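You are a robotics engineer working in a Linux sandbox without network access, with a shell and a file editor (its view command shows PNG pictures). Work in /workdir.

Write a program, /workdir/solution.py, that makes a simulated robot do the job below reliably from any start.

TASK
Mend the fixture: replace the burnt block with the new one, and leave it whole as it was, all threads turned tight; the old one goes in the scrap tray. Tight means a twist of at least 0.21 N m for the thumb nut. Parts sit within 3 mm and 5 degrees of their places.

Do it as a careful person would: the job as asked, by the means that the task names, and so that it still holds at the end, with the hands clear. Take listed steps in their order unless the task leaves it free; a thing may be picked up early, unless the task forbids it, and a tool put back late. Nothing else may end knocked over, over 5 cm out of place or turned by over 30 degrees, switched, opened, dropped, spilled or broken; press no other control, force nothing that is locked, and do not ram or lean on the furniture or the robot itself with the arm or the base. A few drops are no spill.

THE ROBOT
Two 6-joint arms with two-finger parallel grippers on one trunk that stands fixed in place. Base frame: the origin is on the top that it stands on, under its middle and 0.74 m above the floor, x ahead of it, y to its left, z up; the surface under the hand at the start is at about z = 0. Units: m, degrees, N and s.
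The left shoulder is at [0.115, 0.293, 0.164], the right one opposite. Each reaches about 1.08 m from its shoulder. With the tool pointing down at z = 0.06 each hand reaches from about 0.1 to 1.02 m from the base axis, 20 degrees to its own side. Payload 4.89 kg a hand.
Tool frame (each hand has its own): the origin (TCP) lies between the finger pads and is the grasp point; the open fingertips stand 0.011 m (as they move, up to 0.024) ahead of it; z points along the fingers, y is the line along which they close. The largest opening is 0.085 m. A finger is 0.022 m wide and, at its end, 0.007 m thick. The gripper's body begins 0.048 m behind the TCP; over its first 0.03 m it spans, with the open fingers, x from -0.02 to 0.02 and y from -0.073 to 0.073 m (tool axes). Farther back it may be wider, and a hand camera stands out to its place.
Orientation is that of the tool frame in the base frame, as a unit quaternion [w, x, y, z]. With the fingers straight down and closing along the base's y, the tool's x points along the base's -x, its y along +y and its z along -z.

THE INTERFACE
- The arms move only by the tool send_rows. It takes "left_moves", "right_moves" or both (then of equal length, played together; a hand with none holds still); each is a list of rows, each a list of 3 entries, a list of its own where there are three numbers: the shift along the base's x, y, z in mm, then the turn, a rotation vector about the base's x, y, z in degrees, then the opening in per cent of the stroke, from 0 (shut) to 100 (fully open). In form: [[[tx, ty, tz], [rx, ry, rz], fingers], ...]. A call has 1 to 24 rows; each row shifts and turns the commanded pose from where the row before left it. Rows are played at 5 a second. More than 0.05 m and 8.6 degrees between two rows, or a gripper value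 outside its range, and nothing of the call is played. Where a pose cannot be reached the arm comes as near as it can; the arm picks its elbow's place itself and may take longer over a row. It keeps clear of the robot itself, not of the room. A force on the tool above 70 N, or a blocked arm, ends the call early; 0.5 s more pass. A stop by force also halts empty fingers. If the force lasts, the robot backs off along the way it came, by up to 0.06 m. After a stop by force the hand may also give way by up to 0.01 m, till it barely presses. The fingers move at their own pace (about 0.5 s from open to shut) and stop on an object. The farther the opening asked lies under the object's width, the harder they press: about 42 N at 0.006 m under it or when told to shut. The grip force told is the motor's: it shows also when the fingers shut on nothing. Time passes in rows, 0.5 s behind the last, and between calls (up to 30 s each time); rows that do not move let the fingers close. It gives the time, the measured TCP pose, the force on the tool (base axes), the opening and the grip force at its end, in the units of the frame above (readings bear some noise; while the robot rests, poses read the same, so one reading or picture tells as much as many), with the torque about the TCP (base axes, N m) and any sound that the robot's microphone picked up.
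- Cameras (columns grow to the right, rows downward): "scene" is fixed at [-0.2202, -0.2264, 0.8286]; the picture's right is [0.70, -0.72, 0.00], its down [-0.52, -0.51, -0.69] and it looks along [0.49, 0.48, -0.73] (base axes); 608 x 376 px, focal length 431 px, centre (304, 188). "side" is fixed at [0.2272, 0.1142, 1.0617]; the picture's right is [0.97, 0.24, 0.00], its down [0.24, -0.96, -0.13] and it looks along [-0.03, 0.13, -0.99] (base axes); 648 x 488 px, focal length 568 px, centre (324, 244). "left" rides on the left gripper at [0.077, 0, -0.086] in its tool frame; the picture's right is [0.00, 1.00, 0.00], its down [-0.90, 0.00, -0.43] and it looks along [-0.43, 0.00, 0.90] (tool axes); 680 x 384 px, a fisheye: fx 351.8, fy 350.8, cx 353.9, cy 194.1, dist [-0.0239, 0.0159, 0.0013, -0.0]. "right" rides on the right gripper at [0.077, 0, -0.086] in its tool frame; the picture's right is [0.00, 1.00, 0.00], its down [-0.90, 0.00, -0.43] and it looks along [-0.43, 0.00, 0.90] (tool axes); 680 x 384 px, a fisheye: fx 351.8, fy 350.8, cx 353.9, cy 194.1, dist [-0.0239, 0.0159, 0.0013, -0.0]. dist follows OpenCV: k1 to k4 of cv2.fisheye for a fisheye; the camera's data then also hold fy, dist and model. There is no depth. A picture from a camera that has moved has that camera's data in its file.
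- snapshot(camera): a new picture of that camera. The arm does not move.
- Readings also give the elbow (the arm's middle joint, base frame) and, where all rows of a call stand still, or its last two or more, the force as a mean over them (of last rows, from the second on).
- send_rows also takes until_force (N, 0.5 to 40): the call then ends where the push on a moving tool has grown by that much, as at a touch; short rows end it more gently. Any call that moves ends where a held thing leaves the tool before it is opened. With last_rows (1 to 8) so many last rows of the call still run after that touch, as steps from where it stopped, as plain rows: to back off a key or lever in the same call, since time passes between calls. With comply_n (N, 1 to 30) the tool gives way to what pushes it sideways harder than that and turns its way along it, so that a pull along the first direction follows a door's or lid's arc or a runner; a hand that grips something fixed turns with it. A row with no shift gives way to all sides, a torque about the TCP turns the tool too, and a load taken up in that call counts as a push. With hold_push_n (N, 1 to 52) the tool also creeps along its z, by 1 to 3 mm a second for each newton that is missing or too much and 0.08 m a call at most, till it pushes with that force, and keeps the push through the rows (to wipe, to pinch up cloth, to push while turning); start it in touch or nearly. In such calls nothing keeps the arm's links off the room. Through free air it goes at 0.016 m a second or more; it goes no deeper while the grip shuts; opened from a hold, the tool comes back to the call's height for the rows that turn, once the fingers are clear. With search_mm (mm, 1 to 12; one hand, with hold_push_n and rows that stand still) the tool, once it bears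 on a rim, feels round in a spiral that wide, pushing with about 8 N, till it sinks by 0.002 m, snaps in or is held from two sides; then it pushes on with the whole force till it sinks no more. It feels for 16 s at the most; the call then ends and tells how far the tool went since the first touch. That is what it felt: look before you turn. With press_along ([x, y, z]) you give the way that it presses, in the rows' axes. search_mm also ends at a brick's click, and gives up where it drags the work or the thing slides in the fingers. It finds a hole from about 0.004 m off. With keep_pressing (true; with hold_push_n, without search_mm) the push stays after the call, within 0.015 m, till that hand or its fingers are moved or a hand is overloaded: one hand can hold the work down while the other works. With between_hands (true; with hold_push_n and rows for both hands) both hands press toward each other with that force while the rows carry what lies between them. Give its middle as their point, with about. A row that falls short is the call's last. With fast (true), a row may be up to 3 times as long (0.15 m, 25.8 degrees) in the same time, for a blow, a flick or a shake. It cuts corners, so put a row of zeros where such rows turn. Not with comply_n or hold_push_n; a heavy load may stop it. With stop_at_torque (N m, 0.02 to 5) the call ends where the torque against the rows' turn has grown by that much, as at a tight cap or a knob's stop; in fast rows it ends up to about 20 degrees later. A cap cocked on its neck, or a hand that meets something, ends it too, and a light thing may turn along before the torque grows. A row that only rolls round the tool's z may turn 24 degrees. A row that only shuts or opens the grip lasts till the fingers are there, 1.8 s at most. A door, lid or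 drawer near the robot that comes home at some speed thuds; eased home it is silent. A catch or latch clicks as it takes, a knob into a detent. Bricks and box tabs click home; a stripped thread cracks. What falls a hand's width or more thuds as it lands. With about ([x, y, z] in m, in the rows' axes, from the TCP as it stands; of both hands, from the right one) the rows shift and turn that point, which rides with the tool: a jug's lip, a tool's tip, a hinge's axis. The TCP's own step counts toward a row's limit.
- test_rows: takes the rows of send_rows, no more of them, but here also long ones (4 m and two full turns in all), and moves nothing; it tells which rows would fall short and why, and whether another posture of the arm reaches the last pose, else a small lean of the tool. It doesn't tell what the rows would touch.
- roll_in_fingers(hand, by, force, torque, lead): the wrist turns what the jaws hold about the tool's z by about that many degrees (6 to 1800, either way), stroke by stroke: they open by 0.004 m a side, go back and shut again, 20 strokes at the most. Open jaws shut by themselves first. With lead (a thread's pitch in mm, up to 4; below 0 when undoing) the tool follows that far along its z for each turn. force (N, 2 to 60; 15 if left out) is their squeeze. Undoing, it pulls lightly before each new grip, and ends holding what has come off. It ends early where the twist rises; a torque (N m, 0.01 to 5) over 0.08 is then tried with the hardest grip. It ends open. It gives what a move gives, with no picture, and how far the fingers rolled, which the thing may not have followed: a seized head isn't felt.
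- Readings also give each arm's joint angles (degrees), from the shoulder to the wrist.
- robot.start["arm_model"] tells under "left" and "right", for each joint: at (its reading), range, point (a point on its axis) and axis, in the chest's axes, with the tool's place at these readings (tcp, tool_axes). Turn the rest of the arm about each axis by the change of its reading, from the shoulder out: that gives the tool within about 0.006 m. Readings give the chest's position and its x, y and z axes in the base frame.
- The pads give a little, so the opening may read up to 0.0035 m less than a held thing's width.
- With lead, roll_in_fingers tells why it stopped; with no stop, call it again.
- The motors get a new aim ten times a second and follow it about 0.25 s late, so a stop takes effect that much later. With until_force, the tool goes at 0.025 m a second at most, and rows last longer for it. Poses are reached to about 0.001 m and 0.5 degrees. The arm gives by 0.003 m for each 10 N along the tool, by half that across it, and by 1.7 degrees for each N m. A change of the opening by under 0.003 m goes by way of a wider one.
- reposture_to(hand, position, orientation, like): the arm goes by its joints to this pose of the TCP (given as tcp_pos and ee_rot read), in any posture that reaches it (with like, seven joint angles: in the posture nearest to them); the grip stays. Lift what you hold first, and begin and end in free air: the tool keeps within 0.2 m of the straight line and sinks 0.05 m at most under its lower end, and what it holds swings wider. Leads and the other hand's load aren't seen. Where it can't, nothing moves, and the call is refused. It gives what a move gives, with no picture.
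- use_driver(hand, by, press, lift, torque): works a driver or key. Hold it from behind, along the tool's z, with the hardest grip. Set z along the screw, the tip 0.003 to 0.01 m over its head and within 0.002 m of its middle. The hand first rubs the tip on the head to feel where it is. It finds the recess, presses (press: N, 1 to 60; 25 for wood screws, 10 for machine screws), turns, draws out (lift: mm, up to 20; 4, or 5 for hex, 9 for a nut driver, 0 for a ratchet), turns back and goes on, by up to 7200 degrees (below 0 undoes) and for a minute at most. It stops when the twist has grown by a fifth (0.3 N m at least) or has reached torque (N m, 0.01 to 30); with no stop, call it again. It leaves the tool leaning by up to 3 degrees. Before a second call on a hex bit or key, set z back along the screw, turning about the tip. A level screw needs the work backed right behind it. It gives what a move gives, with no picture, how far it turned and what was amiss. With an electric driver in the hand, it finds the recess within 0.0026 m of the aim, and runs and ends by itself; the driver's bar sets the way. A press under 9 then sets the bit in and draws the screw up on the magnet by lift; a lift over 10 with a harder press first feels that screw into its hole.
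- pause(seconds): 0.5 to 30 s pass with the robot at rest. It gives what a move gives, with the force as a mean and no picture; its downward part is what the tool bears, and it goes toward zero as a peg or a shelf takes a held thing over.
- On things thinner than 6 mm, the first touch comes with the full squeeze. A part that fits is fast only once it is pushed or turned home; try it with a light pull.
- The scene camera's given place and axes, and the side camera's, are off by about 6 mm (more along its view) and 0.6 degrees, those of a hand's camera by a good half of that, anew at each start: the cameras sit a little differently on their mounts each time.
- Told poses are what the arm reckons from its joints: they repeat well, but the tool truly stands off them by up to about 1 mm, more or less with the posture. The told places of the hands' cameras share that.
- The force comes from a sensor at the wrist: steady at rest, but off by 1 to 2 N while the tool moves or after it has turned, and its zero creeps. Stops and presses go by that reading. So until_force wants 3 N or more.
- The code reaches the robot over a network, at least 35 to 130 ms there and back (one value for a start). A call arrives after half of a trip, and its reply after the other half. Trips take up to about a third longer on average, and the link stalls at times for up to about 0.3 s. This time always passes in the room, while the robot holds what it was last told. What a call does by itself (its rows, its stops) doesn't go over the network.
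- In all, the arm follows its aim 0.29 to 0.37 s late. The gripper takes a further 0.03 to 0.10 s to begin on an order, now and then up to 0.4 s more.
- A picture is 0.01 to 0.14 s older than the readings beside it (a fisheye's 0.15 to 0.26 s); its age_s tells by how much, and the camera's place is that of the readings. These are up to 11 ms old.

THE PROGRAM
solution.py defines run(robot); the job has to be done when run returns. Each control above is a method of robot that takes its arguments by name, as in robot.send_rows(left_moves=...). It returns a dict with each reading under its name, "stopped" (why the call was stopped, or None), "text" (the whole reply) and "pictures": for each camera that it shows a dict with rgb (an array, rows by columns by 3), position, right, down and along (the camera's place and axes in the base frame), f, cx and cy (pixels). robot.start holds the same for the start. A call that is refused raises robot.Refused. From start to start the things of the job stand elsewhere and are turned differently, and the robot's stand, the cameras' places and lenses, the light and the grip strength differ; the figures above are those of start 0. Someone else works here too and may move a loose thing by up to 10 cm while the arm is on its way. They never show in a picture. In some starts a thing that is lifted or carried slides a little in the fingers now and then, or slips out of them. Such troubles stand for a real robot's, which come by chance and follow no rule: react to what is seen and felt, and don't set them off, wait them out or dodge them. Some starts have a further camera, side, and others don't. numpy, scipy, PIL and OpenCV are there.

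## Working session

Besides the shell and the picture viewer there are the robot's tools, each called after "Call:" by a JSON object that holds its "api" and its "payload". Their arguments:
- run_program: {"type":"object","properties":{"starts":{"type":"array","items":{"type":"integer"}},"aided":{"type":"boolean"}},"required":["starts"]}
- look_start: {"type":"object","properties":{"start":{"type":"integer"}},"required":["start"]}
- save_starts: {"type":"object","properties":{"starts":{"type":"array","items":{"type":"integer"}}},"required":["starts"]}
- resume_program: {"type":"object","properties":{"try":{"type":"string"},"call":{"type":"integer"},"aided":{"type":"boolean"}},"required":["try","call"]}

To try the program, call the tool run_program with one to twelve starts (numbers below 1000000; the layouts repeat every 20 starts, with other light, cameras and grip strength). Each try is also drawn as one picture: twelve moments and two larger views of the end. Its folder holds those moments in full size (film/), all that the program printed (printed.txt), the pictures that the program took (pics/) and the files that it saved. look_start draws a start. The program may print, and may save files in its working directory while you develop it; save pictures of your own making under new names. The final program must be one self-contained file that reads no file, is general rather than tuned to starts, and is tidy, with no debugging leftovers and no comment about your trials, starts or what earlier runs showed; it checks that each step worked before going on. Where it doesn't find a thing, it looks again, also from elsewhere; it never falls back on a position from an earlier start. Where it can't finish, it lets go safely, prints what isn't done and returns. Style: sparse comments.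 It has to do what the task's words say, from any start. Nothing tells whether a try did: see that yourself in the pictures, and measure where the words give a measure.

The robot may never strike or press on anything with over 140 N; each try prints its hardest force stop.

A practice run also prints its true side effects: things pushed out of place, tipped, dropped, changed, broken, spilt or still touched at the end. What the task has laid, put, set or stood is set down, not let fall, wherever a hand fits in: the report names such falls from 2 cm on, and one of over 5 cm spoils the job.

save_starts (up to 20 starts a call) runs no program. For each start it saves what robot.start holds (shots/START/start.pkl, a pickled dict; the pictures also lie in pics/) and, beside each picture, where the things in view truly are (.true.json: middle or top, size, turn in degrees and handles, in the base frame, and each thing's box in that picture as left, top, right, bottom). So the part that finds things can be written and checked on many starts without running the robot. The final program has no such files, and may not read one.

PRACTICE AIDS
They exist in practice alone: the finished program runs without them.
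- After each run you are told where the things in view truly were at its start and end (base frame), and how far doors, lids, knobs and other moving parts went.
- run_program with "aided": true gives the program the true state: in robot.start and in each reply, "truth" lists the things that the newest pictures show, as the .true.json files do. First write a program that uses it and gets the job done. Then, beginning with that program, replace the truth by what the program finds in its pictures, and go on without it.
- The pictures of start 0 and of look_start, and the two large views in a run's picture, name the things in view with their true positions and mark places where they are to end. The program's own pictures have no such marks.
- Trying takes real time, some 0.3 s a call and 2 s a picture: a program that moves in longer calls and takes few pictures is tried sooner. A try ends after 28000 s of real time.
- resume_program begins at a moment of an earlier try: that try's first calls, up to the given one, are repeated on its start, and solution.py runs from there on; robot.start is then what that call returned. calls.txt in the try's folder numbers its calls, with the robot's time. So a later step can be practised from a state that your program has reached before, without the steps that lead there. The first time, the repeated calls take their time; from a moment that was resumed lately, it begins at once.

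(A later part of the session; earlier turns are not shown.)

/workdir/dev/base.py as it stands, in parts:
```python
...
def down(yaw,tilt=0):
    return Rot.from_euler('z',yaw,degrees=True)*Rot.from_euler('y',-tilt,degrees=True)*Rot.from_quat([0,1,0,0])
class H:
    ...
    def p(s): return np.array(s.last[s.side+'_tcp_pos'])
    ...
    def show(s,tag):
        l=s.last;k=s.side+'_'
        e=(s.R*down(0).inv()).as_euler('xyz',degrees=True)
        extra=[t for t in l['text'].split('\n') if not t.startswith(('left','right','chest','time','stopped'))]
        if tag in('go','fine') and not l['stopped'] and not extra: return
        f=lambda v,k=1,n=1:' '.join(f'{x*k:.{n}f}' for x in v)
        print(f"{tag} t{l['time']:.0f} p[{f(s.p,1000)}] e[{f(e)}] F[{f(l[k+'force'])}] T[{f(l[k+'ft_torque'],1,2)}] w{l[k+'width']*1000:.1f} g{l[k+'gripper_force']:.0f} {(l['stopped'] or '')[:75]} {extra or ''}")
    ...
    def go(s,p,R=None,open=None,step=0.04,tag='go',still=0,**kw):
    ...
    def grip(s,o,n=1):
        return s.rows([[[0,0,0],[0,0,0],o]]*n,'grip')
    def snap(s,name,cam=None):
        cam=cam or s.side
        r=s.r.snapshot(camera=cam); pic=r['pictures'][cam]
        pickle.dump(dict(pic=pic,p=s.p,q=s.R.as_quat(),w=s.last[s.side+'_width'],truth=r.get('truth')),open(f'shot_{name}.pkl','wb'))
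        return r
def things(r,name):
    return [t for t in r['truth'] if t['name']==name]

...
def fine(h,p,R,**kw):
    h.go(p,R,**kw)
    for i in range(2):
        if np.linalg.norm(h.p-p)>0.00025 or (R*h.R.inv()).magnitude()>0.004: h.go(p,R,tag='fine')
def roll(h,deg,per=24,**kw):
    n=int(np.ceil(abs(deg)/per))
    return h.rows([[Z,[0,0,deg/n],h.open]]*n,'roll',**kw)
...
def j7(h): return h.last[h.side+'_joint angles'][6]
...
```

```bash
cd /workdir; for i in 0 1 2 3; do grep -E '^0|joint' runs/007_start$i/map.txt; done
```

```text
left_joint angles: [44.2, 4.3, 0.0, 117.3, 121.5, 90.0, 44.5]
right_joint angles: [-4.9, 5.8, 0.0, 64.1, 69.8, 90.0, -4.9]
left joints allow a turn about the tool's z of: [220.0, -130.0]
0.25 jbbb .... .... .... .... .... .... .... ..o. ....
0.21 jbbb .... .... .... .... .... .... .oo. .ooo oooo
0.17 bbbb bbbb .... .... .... .... .... oooo oooo oooo
0.13 bbbb bbbb .... .... .... .... oooo oooo oooo oooo
0.09 bbbb bbbb .... .... .bbb .... oooo oooo oooo oooo
left_joint angles: [44.1, 4.3, 0.0, 117.3, 121.4, 89.9, -46.0]
right_joint angles: [-4.9, 5.8, 0.0, 64.1, 69.8, 90.0, -4.9]
left joints allow a turn about the tool's z of: [120.0, -220.0]
left_joint angles: [44.2, 4.2, 0.0, 117.5, 121.9, 90.2, 43.8]
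right_joint angles: [8.5, -14.1, 0.0, 70.7, 56.6, 90.0, 8.4]
left joints allow a turn about the tool's z of: [210.0, -130.0]
0.25 jbbb .... .... .... .... .... .... .... .... ....
0.21 jbbb .... .... .... .... .... .... .... ..o. ..o.
0.17 bbbb bbbb .... .... .... .... .... .ooo oooo oooo
0.13 bbbb bbbb .... .... .... .... ...o oooo oooo oooo
0.09 bbbb bbbb .... .... .bbb .... oooo oooo oooo oooo
left_joint angles: [44.1, 4.1, 0.0, 117.5, 121.4, 89.7, -45.9]
right_joint angles: [8.5, -14.1, 0.0, 70.7, 56.6, 90.0, 8.4]
left joints allow a turn about the tool's z of: [130.0, -220.0]
left_joint angles: [44.2, 4.2, 0.0, 117.7, 122.1, 90.0, 44.1]
right_joint angles: [25.7, -10.5, 0.0, 55.0, 44.7, 90.1, 25.7]
left joints allow a turn about the tool's z of: [220.0, -130.0]
0.25 jbbb .... .... .... .... .... .... .... .... ....
0.21 jbbb .... .... .... .... .... .... .... .... ..ob
0.17 bbbb bbbb .... .... .... .... .... .... ..o. oooo
0.13 bbbb bbbb .... .... .... .... .... ..oo oooo oooo
0.09 bbbb bbbb .... .... .bbb .... .... oooo oooo oooo
left_joint angles: [44.0, 4.1, 0.0, 117.5, 121.7, 89.6, -46.4]
right_joint angles: [25.7, -10.5, 0.0, 55.0, 44.7, 90.0, 25.7]
left joints allow a turn about the tool's z of: [130.0, -220.0]
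left_joint angles: [44.3, 4.1, 0.0, 117.6, 121.9, 90.2, 44.3]
right_joint angles: [26.6, 7.0, 0.0, 42.3, 49.3, 90.1, 26.6]
left joints allow a turn about the tool's z of: [220.0, -130.0]
0.25 jbbb .... .... .... .... .... .... .... .... ....
0.21 jbbb .... .... .... .... .... .... .... .... ..o.
0.17 bbbb bbbb .... .... .... .... .... .... ..o. oooo
0.13 bbbb bbbb .... .... .... .... .... ..o. oooo oooo
0.09 bbbb bbbb .... .... .bbb .... .... oooo oooo oooo
left_joint angles: [44.3, 4.3, 0.0, 117.4, 121.7, 90.1, -45.7]
right_joint angles: [26.6, 7.0, 0.0, 42.3, 49.3, 90.0, 26.6]
left joints allow a turn about the tool's z of: [130.0, -220.0]
```

View /workdir/v/m.png

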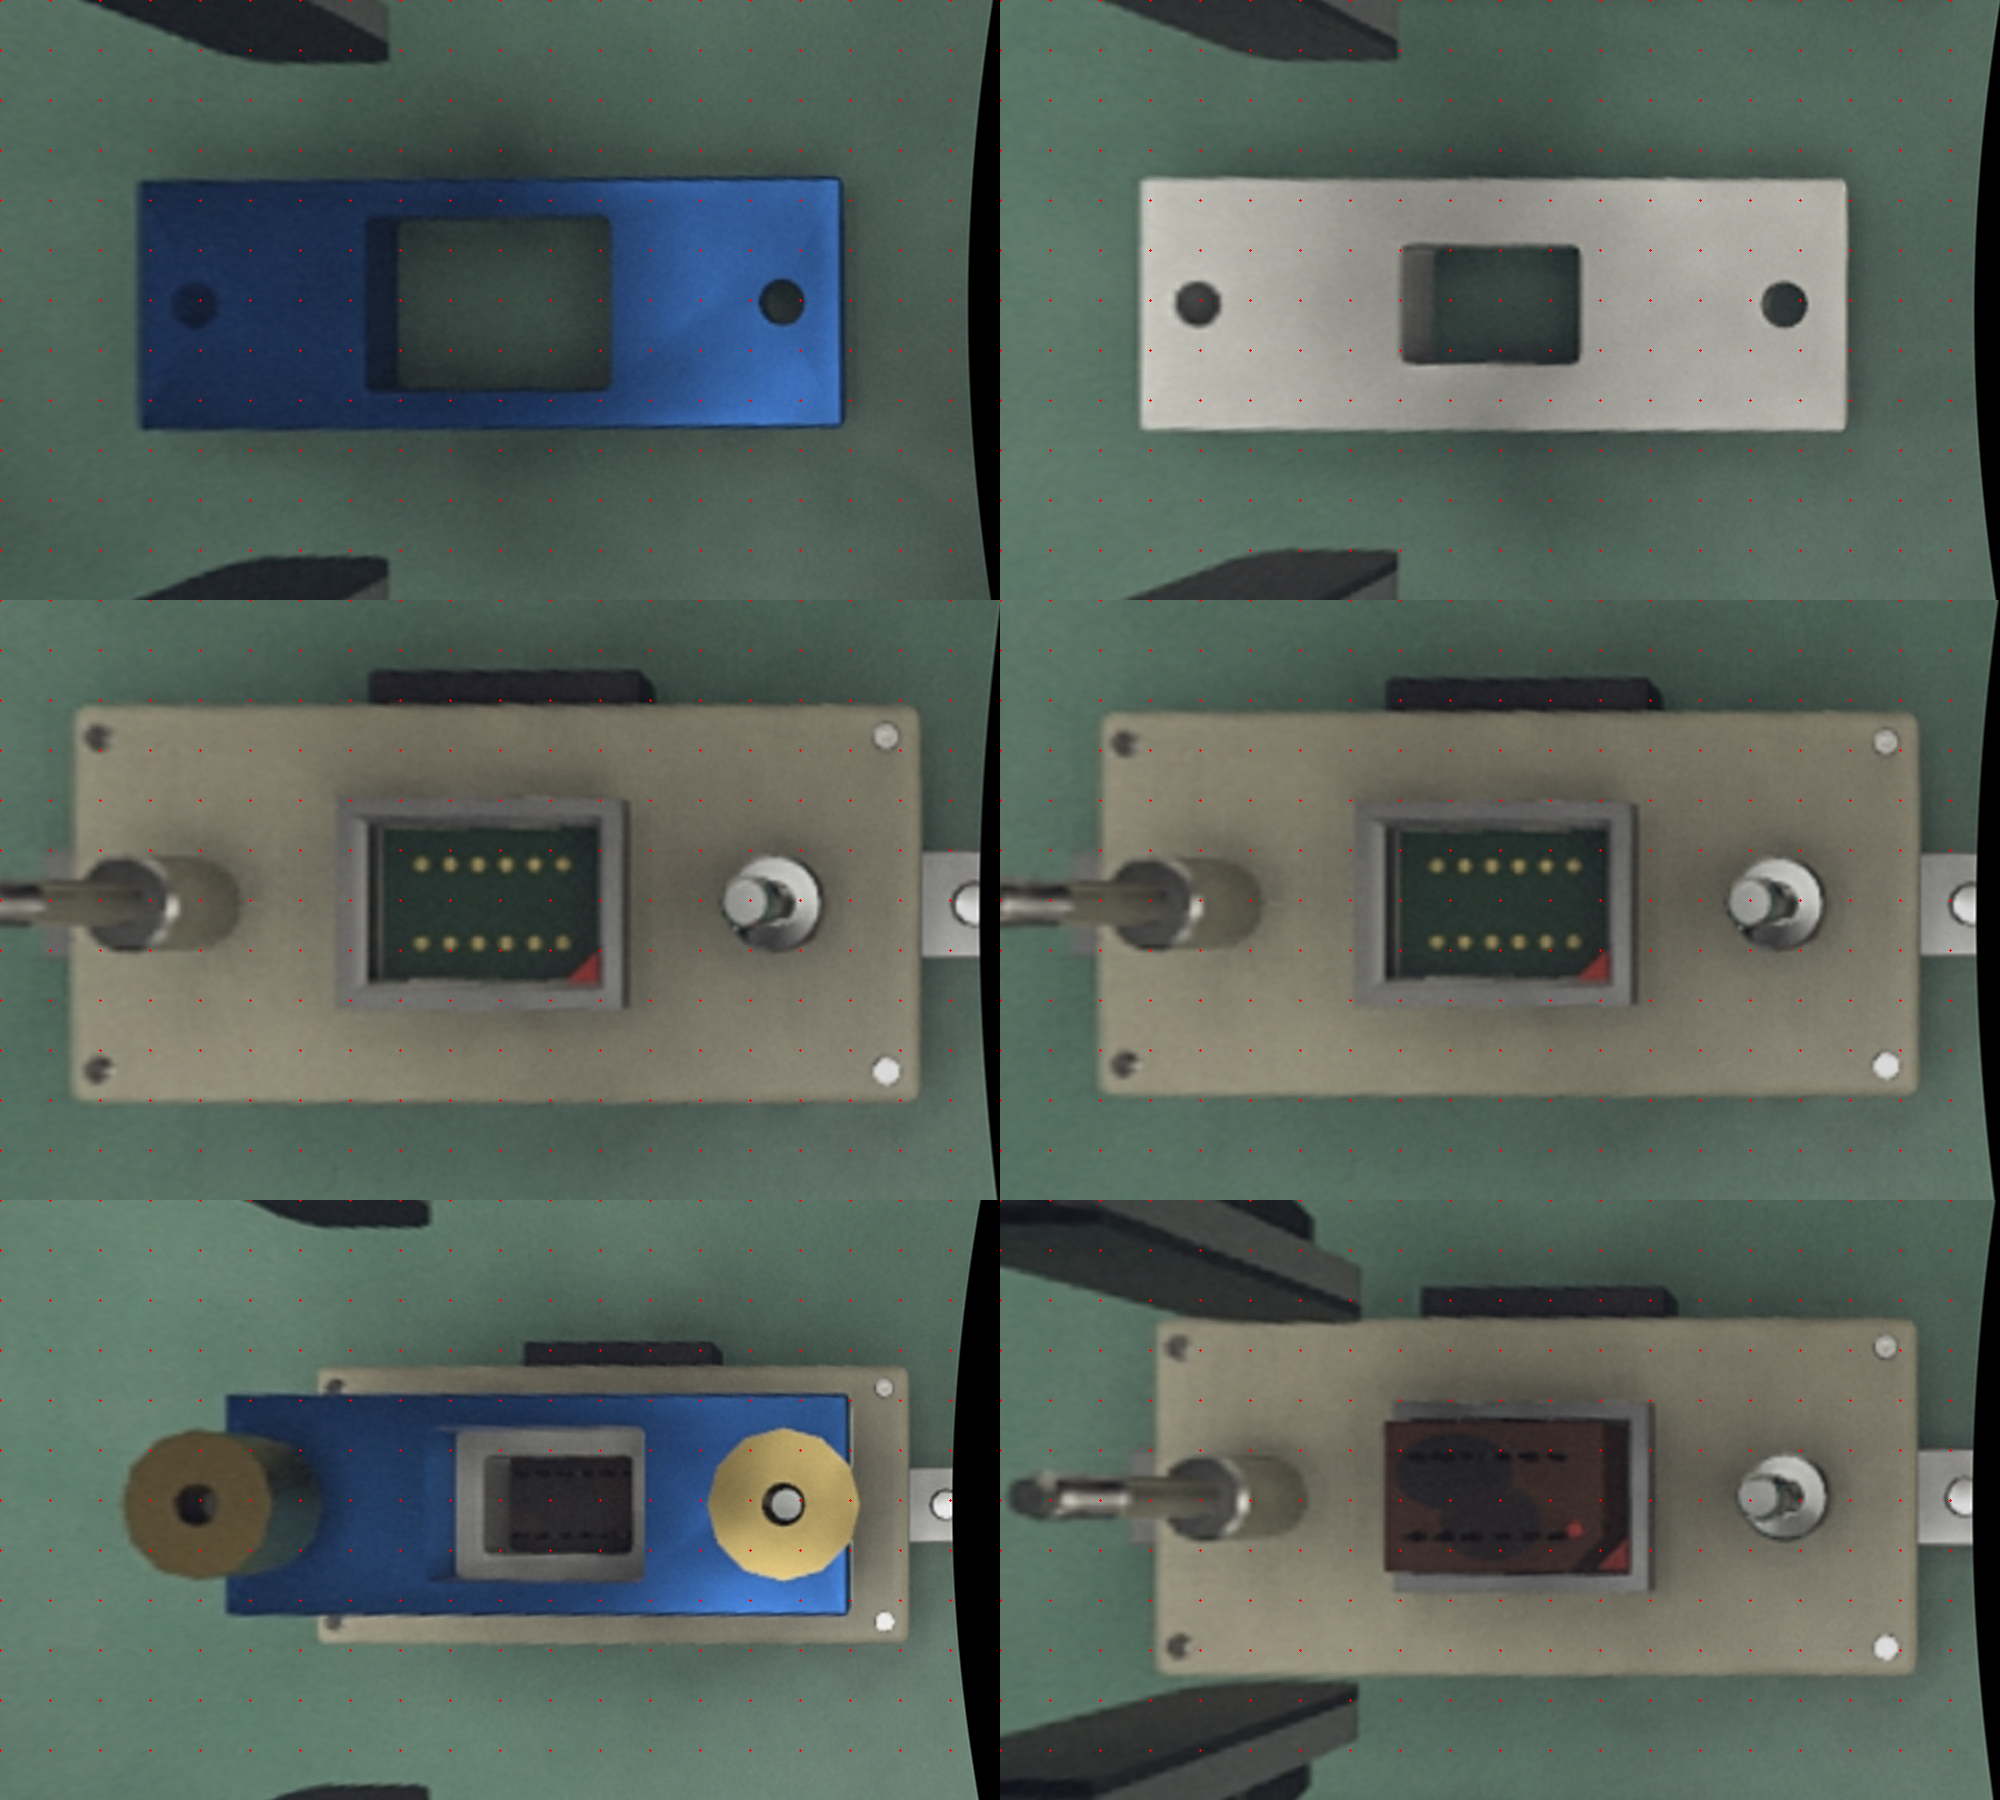

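```bash
cd /workdir; cat > dev/e7.py <<'E'
import sys
def tz(h,n=3):
    return np.mean([h.r.pause(seconds=0.6)['right_ft_torque'][2] for i in range(n)])
def nut(h): return min(things(h.last,'thumb nut'),key=lambda t:t['centre'][1])
def probe(h,step,n,lim=9):
    h.grip(48); z=tz(h); h.grip(15,2); y0=j7(h); out=[]
    for i in range(n):
        roll(h,step); t=tz(h,2)-z; s=[x for x in h.last['text'].split('\n') if not x.startswith(('left','right','chest','time'))]
        out.append(f"{j7(h)-y0:.0f}:{nut(h)['yaw']:.0f}:{t:.2f}:{h.last['right_width']*1000:.1f}{s or ''}")
        if abs(t)>lim: break
    print('PROBE',step,' '.join(out)); h.grip(48); print('PROBE after',nut(h)['yaw'],nut(h)['centre'],round(tz(h)-z,2))
def run(robot):
    sys.stdout=open('log.txt','w',buffering=1)
    h=H(robot,'right'); st=robot.start
    k={0.5872:0,0.6706:1,0.6013:2,0.6394:3}[st['left_tcp_pos'][0]]
    F=np.array(things(st,'nest frame')[0]['centre']); N=F+[0,-0.058,0]
    h.go([h.p[0],h.p[1],0.38]); h.go([N[0],N[1],0.36],down(0)); h.go([N[0],N[1],0.12],open=52); fine(h,[N[0],N[1],0.087],down(22.5),step=0.01); h.snap('a')
    if k==0:
        probe(h,2,16); h.grip(15,2); roll(h,90); probe(h,-40,2); probe(h,-3,45)
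    if k==1:
        probe(h,-1,8); probe(h,2,10); probe(h,90,2); h.go(h.p+[0,0,0.0005])
        h.last=robot.roll_in_fingers(hand='right',by=400,force=20,torque=0.3,lead=1.25); h.show('PROBE rif'); print('PROBE',nut(h)['yaw'],h.last['stopped'])
        probe(h,-1,6); probe(h,2,14)
    if k>=2:
        probe(h,90,2)
        h.grip(15,2); roll(h,-100)
        r=roll(h,-130,per=6 if k==2 else 12,stop_at_torque=0.2); h.show('PROBE stop'); print('PROBE',nut(h)['yaw'],tz(h))
        probe(h,-1,8); probe(h,2,14)
E
cat dev/base.py dev/e7.py > solution.py
```

```text
(no output)
```

Call:
{"api": "run_program", "payload": {"starts": [4,10,11,13], "aided": true}}

```text
start 4: the program ran to its end; ended at 259 s after 225 calls; force stops 0; side effects: none; picture: runs/008_start4/film.png
truly, at the start (base frame, m): new block middle [0.409, -0.123, 0.012], turned 118.0 degrees; guide plate middle [0.34, 0.1, 0.045], turned -90.0 degrees; nest frame middle [0.34, 0.1, 0.055], turned -90.0 degrees; thumb nut middle [0.34, 0.158, 0.068], turned -90.0 degrees; thumb nut middle [0.34, 0.042, 0.068], turned -90.0 degrees; burnt block middle [0.34, 0.1, 0.034], turned -90.0 degrees; head scrap top [0.134, -0.072, 0.004], turned 139.0 degrees; fixture leaflet middle [0.573, 0.201, 0.133], turned -85.0 degrees
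truly, at the end (base frame, m): new block middle [0.409, -0.123, 0.012], turned 118.0 degrees; guide plate middle [0.34, 0.1, 0.045], turned -90.0 degrees; nest frame middle [0.34, 0.1, 0.055], turned -90.0 degrees; thumb nut middle [0.34, 0.158, 0.068], turned -90.0 degrees; thumb nut middle [0.34, 0.042, 0.068], turned -122.0 degrees; burnt block middle [0.34, 0.1, 0.034], turned -90.0 degrees; head scrap top [0.134, -0.072, 0.004], turned 139.0 degrees; scrap tray middle [0.134, -0.072, 0.013], turned 139.0 degrees; fixture leaflet middle [0.573, 0.201, 0.133], turned -85.0 degrees

start 10: the program ran to its end; ended at 217 s after 174 calls; force stops 0; side effects: none; picture: runs/008_start10/film.png
truly, at the start (base frame, m): new block middle [0.411, -0.113, 0.012], turned 58.0 degrees; guide plate middle [0.34, 0.1, 0.045], turned -90.0 degrees; nest frame middle [0.34, 0.1, 0.055], turned -90.0 degrees; thumb nut middle [0.34, 0.158, 0.068], turned -90.0 degrees; thumb nut middle [0.34, 0.042, 0.068], turned -90.0 degrees; burnt block middle [0.34, 0.1, 0.034], turned -90.0 degrees; head scrap top [0.264, -0.101, 0.004], turned 173.0 degrees; fixture leaflet middle [0.567, 0.164, 0.133], turned -96.0 degrees; scrap tray middle [0.264, -0.101, 0.013], turned 173.0 degrees
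truly, at the end (base frame, m): new block middle [0.411, -0.113, 0.012], turned 58.0 degrees; guide plate middle [0.34, 0.1, 0.045], turned -90.0 degrees; nest frame middle [0.34, 0.1, 0.055], turned -90.0 degrees; thumb nut middle [0.34, 0.158, 0.068], turned -90.0 degrees; thumb nut middle [0.34, 0.042, 0.068], turned -90.0 degrees; burnt block middle [0.34, 0.1, 0.034], turned -90.0 degrees; head scrap top [0.264, -0.101, 0.004], turned 173.0 degrees; scrap tray middle [0.264, -0.101, 0.013], turned 173.0 degrees; fixture leaflet middle [0.567, 0.164, 0.133], turned -96.0 degrees

start 11: the program ran to its end; ended at 130 s after 112 calls; force stops 0; side effects: none; picture: runs/008_start11/film.png
truly, at the start (base frame, m): new block middle [0.264, 0.038, 0.012], turned -168.0 degrees; guide plate middle [0.34, 0.05, 0.045], turned -90.0 degrees; nest frame middle [0.34, 0.05, 0.055], turned -90.0 degrees; thumb nut middle [0.34, 0.108, 0.068], turned -90.0 degrees; thumb nut middle [0.34, -0.008, 0.068], turned -90.0 degrees; burnt block middle [0.34, 0.05, 0.034], turned -90.0 degrees; head scrap top [0.292, -0.138, 0.004], turned 155.0 degrees; fixture leaflet middle [0.579, 0.018, 0.133], turned -70.0 degrees; scrap tray middle [0.292, -0.138, 0.013], turned 155.0 degrees
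truly, at the end (base frame, m): new block middle [0.264, 0.038, 0.012], turned -168.0 degrees; guide plate middle [0.34, 0.05, 0.045], turned -90.0 degrees; nest frame middle [0.34, 0.05, 0.055], turned -90.0 degrees; thumb nut middle [0.34, 0.108, 0.068], turned -90.0 degrees; thumb nut middle [0.34, -0.008, 0.068], turned -77.0 degrees; burnt block middle [0.34, 0.05, 0.034], turned -90.0 degrees; head scrap top [0.292, -0.138, 0.004], turned 155.0 degrees; scrap tray middle [0.292, -0.138, 0.013], turned 155.0 degrees; fixture leaflet middle [0.579, 0.018, 0.133], turned -70.0 degrees

start 13: the program ran to its end; ended at 132 s after 112 calls; force stops 0; side effects: none; picture: runs/008_start13/film.png
truly, at the start (base frame, m): new block middle [0.191, -0.206, 0.012], turned -106.0 degrees; guide plate middle [0.34, 0.05, 0.045], turned -90.0 degrees; nest frame middle [0.34, 0.05, 0.055], turned -90.0 degrees; thumb nut middle [0.34, 0.108, 0.068], turned -90.0 degrees; thumb nut middle [0.34, -0.008, 0.068], turned -90.0 degrees; burnt block middle [0.34, 0.05, 0.034], turned -90.0 degrees; head scrap top [0.349, -0.139, 0.004], turned 8.0 degrees; fixture leaflet middle [0.635, -0.048, 0.133], turned -95.0 degrees; scrap tray middle [0.349, -0.139, 0.013], turned 8.0 degrees
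truly, at the end (base frame, m): new block middle [0.191, -0.206, 0.012], turned -106.0 degrees; guide plate middle [0.34, 0.05, 0.045], turned -90.0 degrees; nest frame middle [0.34, 0.05, 0.055], turned -90.0 degrees; thumb nut middle [0.34, 0.108, 0.068], turned -90.0 degrees; thumb nut middle [0.34, -0.008, 0.068], turned -79.0 degrees; burnt block middle [0.34, 0.05, 0.034], turned -90.0 degrees; head scrap top [0.349, -0.139, 0.004], turned 8.0 degrees; scrap tray middle [0.349, -0.139, 0.013], turned 8.0 degrees; fixture leaflet middle [0.635, -0.048, 0.133], turned -95.0 degrees
```

```bash
cd /workdir; for i in 4 10 11 13; do echo; grep PROBE runs/008_start$i/log.txt; done
```

```text
PROBE 2 -2:-88:-0.02:27.8 -4:-86:-0.04:27.8 -6:-84:-0.02:27.8 -8:-82:0.00:27.8 -10:-80:0.00:27.8 -12:-78:-0.01:27.8 -14:-76:-0.02:27.8 -16:-74:-0.04:27.8 -18:-72:-0.02:27.8 -20:-70:-0.02:27.8 -22:-69:-0.02:27.8 -24:-67:-0.04:27.8 -26:-65:-0.02:27.8 -28:-62:-0.04:27.8 -30:-61:-0.04:27.8 -32:-59:-0.03:27.8
PROBE after -59.0 [0.34, 0.042, 0.068] -0.01
PROBE -40 40:-9:0.01:27.8 80:-49:0.07:27.8
PROBE after -49.0 [0.34, 0.042, 0.068] 0.06
PROBE -3 3:-52:-0.01:27.8 5:-54:-0.01:27.8 8:-57:0.01:27.8 11:-60:0.00:27.8 14:-63:0.02:27.8 18:-66:0.04:27.8 21:-69:-0.01:27.8 24:-72:0.04:27.8 26:-75:0.04:27.8 29:-78:0.02:27.8 32:-81:0.05:27.8 35:-84:0.06:27.8 38:-87:0.04:27.8 41:-90:0.07:27.8 44:-93:0.10:27.8 47:-96:0.10:27.8 50:-98:0.17:27.8 53:-101:0.16:27.8 56:-104:0.25:27.8 59:-106:0.23:27.8 62:-109:0.26:28.1 65:-112:0.30:28.1 67:-114:0.45:28.1 70:-116:0.42:28.1 73:-117:0.48:28.5 76:-118:0.34:28.9 80:-119:0.33:29.2 83:-119:0.36:29.6 86:-119:0.32:29.6 89:-120:0.28:29.6 92:-120:0.26:30.0 95:-120:0.28:30.0 98:-120:0.13:30.0 101:-120:0.08:29.6 104:-120:0.02:29.6 108:-120:-0.09:29.2 110:-120:-0.09:28.9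 114:-119:-0.06:28.1 116:-119:0.26:27.8 118:-120:0.55:28.1 121:-120:0.57:28.5 125:-121:0.38:28.9 128:-122:0.44:29.2 131:-122:0.41:29.6 134:-122:0.37:29.6
PROBE after -122.0 [0.34, 0.042, 0.068] 0.13

PROBE -1 1:-91:0.08:27.5 2:-92:-0.05:27.5 3:-93:-0.04:27.5 4:-94:0.02:27.5 5:-95:-0.01:27.5 6:-96:0.12:27.5 7:-97:0.09:27.5 8:-97:0.11:27.5
PROBE after -98.0 [0.34, 0.042, 0.068] 0.01
PROBE 2 -2:-96:0.05:27.5 -4:-94:-0.02:27.5 -6:-92:-0.02:27.5 -8:-90:-0.01:27.5 -10:-88:-0.06:27.5 -12:-86:-0.04:27.5 -14:-84:-0.05:27.5 -16:-82:-0.06:27.5 -18:-80:-0.05:27.5 -20:-78:-0.02:27.5
PROBE after -78.0 [0.34, 0.042, 0.068] -0.03
PROBE 90 -90:12:-0.11:27.5 -180:102:-0.09:27.5
PROBE after 102.0 [0.34, 0.042, 0.069] -0.1
PROBE rif t129 p[339.5 41.9 86.7] e[0.0 0.1 45.9] F[-1.4 -1.9 2.3] T[0.32 -0.14 -0.06] w42.0 g0 the twist at the wrist rose to the torque asked for ['fingers rolled: 218.0', 'strokes: 3']
PROBE -113.0 the twist at the wrist rose to the torque asked for
PROBE -1 0:-113:0.03:27.9 1:-113:0.12:27.5 2:-113:0.06:27.5 3:-114:0.15:27.9 4:-114:0.18:27.9 5:-115:0.17:27.9
PROBE after -115.0 [0.34, 0.042, 0.068] -0.0
PROBE 2 -1:-115:-0.01:27.9 -3:-115:-0.05:27.5 -5:-114:-0.13:27.9 -7:-111:-0.13:27.9 -9:-110:-0.22:27.9 -11:-108:-0.20:27.9 -13:-105:-0.08:27.9 -15:-103:-0.13:27.9 -17:-101:-0.09:27.9 -20:-99:-0.10:27.5 -22:-97:-0.05:27.5 -24:-95:0.00:27.5 -26:-93:-0.04:27.5 -28:-90:-0.04:27.5
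PROBE after -90.0 [0.34, 0.042, 0.068] -0.02

PROBE 90 -90:0:-0.06:27.7 -180:90:-0.08:27.7
PROBE after 91.0 [0.34, -0.008, 0.069] -0.05
PROBE stop t34 p[339.6 -8.4 87.2] e[-0.1 0.4 14.8] F[0.4 4.2 -1.4] T[-0.61 -0.18 -0.14] w27.7 g33 stopped in row 16 (right hand): the torque grew by the amount asked; the co 
PROBE -98.0 -0.013333333333333336
PROBE -1 1:-98:0.02:27.7 2:-98:-0.00:27.7 3:-99:0.14:27.7 4:-100:0.16:27.7 4:-101:0.22:27.7 6:-102:0.09:27.7 6:-103:0.15:28.1 7:-104:0.12:28.1
PROBE after -104.0 [0.34, -0.008, 0.068] 0.02
PROBE 2 -2:-103:-0.17:28.1 -3:-101:-0.06:27.7 -6:-100:-0.05:27.7 -8:-98:-0.07:27.7 -10:-96:-0.03:27.7 -12:-94:-0.03:27.7 -14:-92:0.04:27.7 -16:-90:0.04:27.7 -18:-87:-0.05:27.7 -20:-85:-0.04:27.7 -22:-83:-0.03:27.7 -24:-81:-0.05:27.7 -26:-79:-0.04:27.7 -28:-77:-0.04:27.7
PROBE after -77.0 [0.34, -0.008, 0.068] -0.03

PROBE 90 -90:0:-0.06:27.6 -180:90:-0.10:27.6
PROBE after 90.0 [0.34, -0.008, 0.069] -0.07
PROBE stop t32 p[340.8 -7.7 85.5] e[0.0 0.0 13.2] F[1.9 -0.1 -3.3] T[0.17 0.56 -0.14] w27.6 g38 stopped in row 9 (right hand): the torque grew by the amount asked; the com 
PROBE -99.0 0.03333333333333333
PROBE -1 1:-99:0.07:27.6 2:-100:0.08:27.6 2:-101:0.05:27.6 3:-101:0.08:27.6 5:-103:0.06:27.6 5:-103:0.08:27.6 6:-104:0.23:27.6 7:-105:0.14:27.6
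PROBE after -105.0 [0.34, -0.008, 0.068] 0.0
PROBE 2 -1:-105:-0.02:27.6 -3:-103:-0.11:27.6 -5:-101:-0.04:27.6 -7:-99:0.01:27.6 -9:-97:-0.10:27.6 -11:-95:-0.03:27.6 -14:-93:-0.06:27.6 -16:-91:0.05:27.6 -18:-89:0.01:27.6 -19:-87:-0.04:27.6 -22:-85:-0.04:27.6 -24:-83:-0.03:27.6 -26:-81:-0.05:27.6 -28:-79:-0.05:27.6
PROBE after -79.0 [0.34, -0.008, 0.068] -0.03
```

```bash
cd /workdir && ls && ls runs dev v | head -100 && cat dev/base.py && cat ortho.py && cat m.py mm.py
```

```text
dev
m.py
mm.py
mont.py
ortho.py
pics
runs
shots
solution.py
start0
v
dev:
base.py
e1.py
e2.py
e3.py
e4.py
e5.py
e6.py
e7.py

runs:
002_start4
003_start4
004_start4
005_start4
006_start0
006_start11
006_start12
006_start13
006_start14
006_start15
006_start16
006_start19
006_start2
006_start5
006_start7
006_start8
007_start0
007_start1
007_start2
007_start3
008_start10
008_start11
008_start13
008_start4

v:
left0.png
left1.png
m.png
m1.png
m2.png
right0.png
right1.png
scene0.png
scene1.png
side0.png
side1.png
import numpy as np, cv2, pickle
from scipy.spatial.transform import Rotation as Rot
np.set_printoptions(precision=4,suppress=True,linewidth=160)
def down(yaw,tilt=0):
    return Rot.from_euler('z',yaw,degrees=True)*Rot.from_euler('y',-tilt,degrees=True)*Rot.from_quat([0,1,0,0])
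class H:
    def __init__(s,robot,side):
        s.r=robot; s.side=side; s.last=robot.start; s.open=min(100,s.last[side+'_width']/0.085*100); s.n=0
    @property
    def p(s): return np.array(s.last[s.side+'_tcp_pos'])
    @property
    def R(s):
        w,x,y,z=s.last[s.side+'_ee_rot']; return Rot.from_quat([x,y,z,w])
    def show(s,tag):
        l=s.last;k=s.side+'_'
        e=(s.R*down(0).inv()).as_euler('xyz',degrees=True)
        extra=[t for t in l['text'].split('\n') if not t.startswith(('left','right','chest','time','stopped'))]
        if tag in('go','fine') and not l['stopped'] and not extra: return
        f=lambda v,k=1,n=1:' '.join(f'{x*k:.{n}f}' for x in v)
        print(f"{tag} t{l['time']:.0f} p[{f(s.p,1000)}] e[{f(e)}] F[{f(l[k+'force'])}] T[{f(l[k+'ft_torque'],1,2)}] w{l[k+'width']*1000:.1f} g{l[k+'gripper_force']:.0f} {(l['stopped'] or '')[:75]} {extra or ''}")
    def rows(s,rows,tag='rows',**kw):
        s.last=s.r.send_rows(**{s.side+'_moves':rows},**kw); s.open=rows[-1][2]; s.show(tag); return s.last
    def go(s,p,R=None,open=None,step=0.04,tag='go',still=0,**kw):
        R=s.R if R is None else R
        o=s.open if open is None else open
        d=np.array(p)-s.p; rv=(R*s.R.inv()).as_rotvec(degrees=True)
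        n=int(max(1,np.ceil(np.linalg.norm(d)/step),np.ceil(np.linalg.norm(rv)/8)))
        rows=[[(d/n*1000).tolist(),(rv/n).tolist(),o]]*n+[[[0,0,0],[0,0,0],o]]*still
        for i in range(0,len(rows),24):
            s.rows(rows[i:i+24],tag,**kw)
            if s.last['stopped']: break
        return s.last
    def grip(s,o,n=1):
        return s.rows([[[0,0,0],[0,0,0],o]]*n,'grip')
    def snap(s,name,cam=None):
        cam=cam or s.side
        r=s.r.snapshot(camera=cam); pic=r['pictures'][cam]
        pickle.dump(dict(pic=pic,p=s.p,q=s.R.as_quat(),w=s.last[s.side+'_width'],truth=r.get('truth')),open(f'shot_{name}.pkl','wb'))
        return r
def things(r,name):
    return [t for t in r['truth'] if t['name']==name]

Z=[0,0,0]
def fine(h,p,R,**kw):
    h.go(p,R,**kw)
    for i in range(2):
        if np.linalg.norm(h.p-p)>0.00025 or (R*h.R.inv()).magnitude()>0.004: h.go(p,R,tag='fine')
def roll(h,deg,per=24,**kw):
    n=int(np.ceil(abs(deg)/per))
    return h.rows([[Z,[0,0,deg/n],h.open]]*n,'roll',**kw)
def touch(h,dist,f=4,per=2.0,**kw):
    n=min(24,int(np.ceil(abs(dist)/per)))
    return h.rows([[[0,0,-dist/n],Z,h.open]]*n,'touch',until_force=f,**kw)
def yaw(h): return (h.R*down(0).inv()).as_euler('xyz',degrees=True)[2]
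def j7(h): return h.last[h.side+'_joint angles'][6]
def turn_to(h,y):
    j1=h.last[h.side+'_joint angles'][0]
    d=y-(j1-j7(h))
    if abs(d)>1: roll(h,d)
def tr(r,*names):
    for t in r['truth']:
        if t['name'] in names: print('     T',t['name'],t['centre'],t['yaw'],t['tilt'])
import pickle,cv2,numpy as np
def proj(pic,P):
    q=(P-pic['position'])@np.array([pic['right'],pic['down'],pic['along']]).T
    r=np.hypot(q[...,0],q[...,1]); t=np.arctan2(r,q[...,2]); k=pic['dist']
    s=t*(1+k[0]*t**2+k[1]*t**4+k[2]*t**6+k[3]*t**8)/r
    return (pic['f']*s*q[...,0]+pic['cx']).astype('f4'),(pic['fy']*s*q[...,1]+pic['cy']).astype('f4')
out=[]
for run,n,c,z in (('004','Plaid',(0.1307,0.1305),0.01),('004','Glaid',(0.23,0.1106),0.01),('004','e90',(0.34,0.1),0.022),('004','e90',(0.34,0.1),0.028),('004','c90',(0.34,0.1),0.076),('004','Kabove',(0.34,0.1),0.040)):
    pic=pickle.load(open(f'runs/{run}_start4/shot_{n}.pkl','rb'))['pic']
    X,Y=np.meshgrid(np.arange(300,-300,-1)*0.0002,np.arange(500,-500,-1)*0.0002,indexing='ij')
    im=cv2.remap(pic['rgb'],*proj(pic,np.dstack([X+c[0],Y+c[1],X*0+z])),cv2.INTER_CUBIC)[:,:,::-1].copy()
    for i in range(0,1000,50):
        for j in range(0,600,50): cv2.circle(im,(i,j),1,(0,0,255),-1)
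    out.append(im)
cv2.imwrite('v/m.png',np.vstack([np.hstack(out[i:i+2]) for i in (0,2,4)]))
import sys,pickle,cv2,numpy as np,glob
# usage: m.py run cols scale names...
run=glob.glob(f'runs/{int(sys.argv[1]):03d}_*')[0]; cols=int(sys.argv[2]); sc=float(sys.argv[3]); ims=[]
for n in sys.argv[4:]:
    if n[0].isdigit(): im=cv2.imread(glob.glob(f'{run}/pics/{n}*.png')[0])
    else: im=pickle.load(open(f'{run}/shot_{n}.pkl','rb'))['pic']['rgb'][:,:,::-1]
    if im.shape[1]==680: im=im[::-1,::-1]
    im=cv2.resize(np.ascontiguousarray(im),(int(680*sc),int(384*sc)),interpolation=cv2.INTER_CUBIC); cv2.putText(im,n,(5,20),0,0.7,(0,255,255),2); ims.append(im)
while len(ims)%cols: ims.append(ims[0]*0)
cv2.imwrite('v/m.png',np.vstack([np.hstack(ims[i:i+cols]) for i in range(0,len(ims),cols)]))
import sys,pickle,cv2,numpy as np,glob
# usage: mm.py run cols scale names...
cols=int(sys.argv[2]); sc=float(sys.argv[3]); ims=[]
for run in sorted(glob.glob(f'runs/{int(sys.argv[1]):03d}_*'),key=lambda r:int(r.split('start')[1])):
  for n in sys.argv[4:]:
    im=pickle.load(open(f'{run}/shot_{n}.pkl','rb'))['pic']['rgb'][::-1,::-1,::-1]
    im=cv2.resize(np.ascontiguousarray(im),(int(680*sc),int(384*sc)),interpolation=cv2.INTER_AREA); cv2.putText(im,run.split('start')[1]+n,(5,20),0,0.6,(0,255,255),2); ims.append(im)
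while len(ims)%cols: ims.append(ims[0]*0)
cv2.imwrite('v/m.png',np.vstack([np.hstack(ims[i:i+cols]) for i in range(0,len(ims),cols)]))
```

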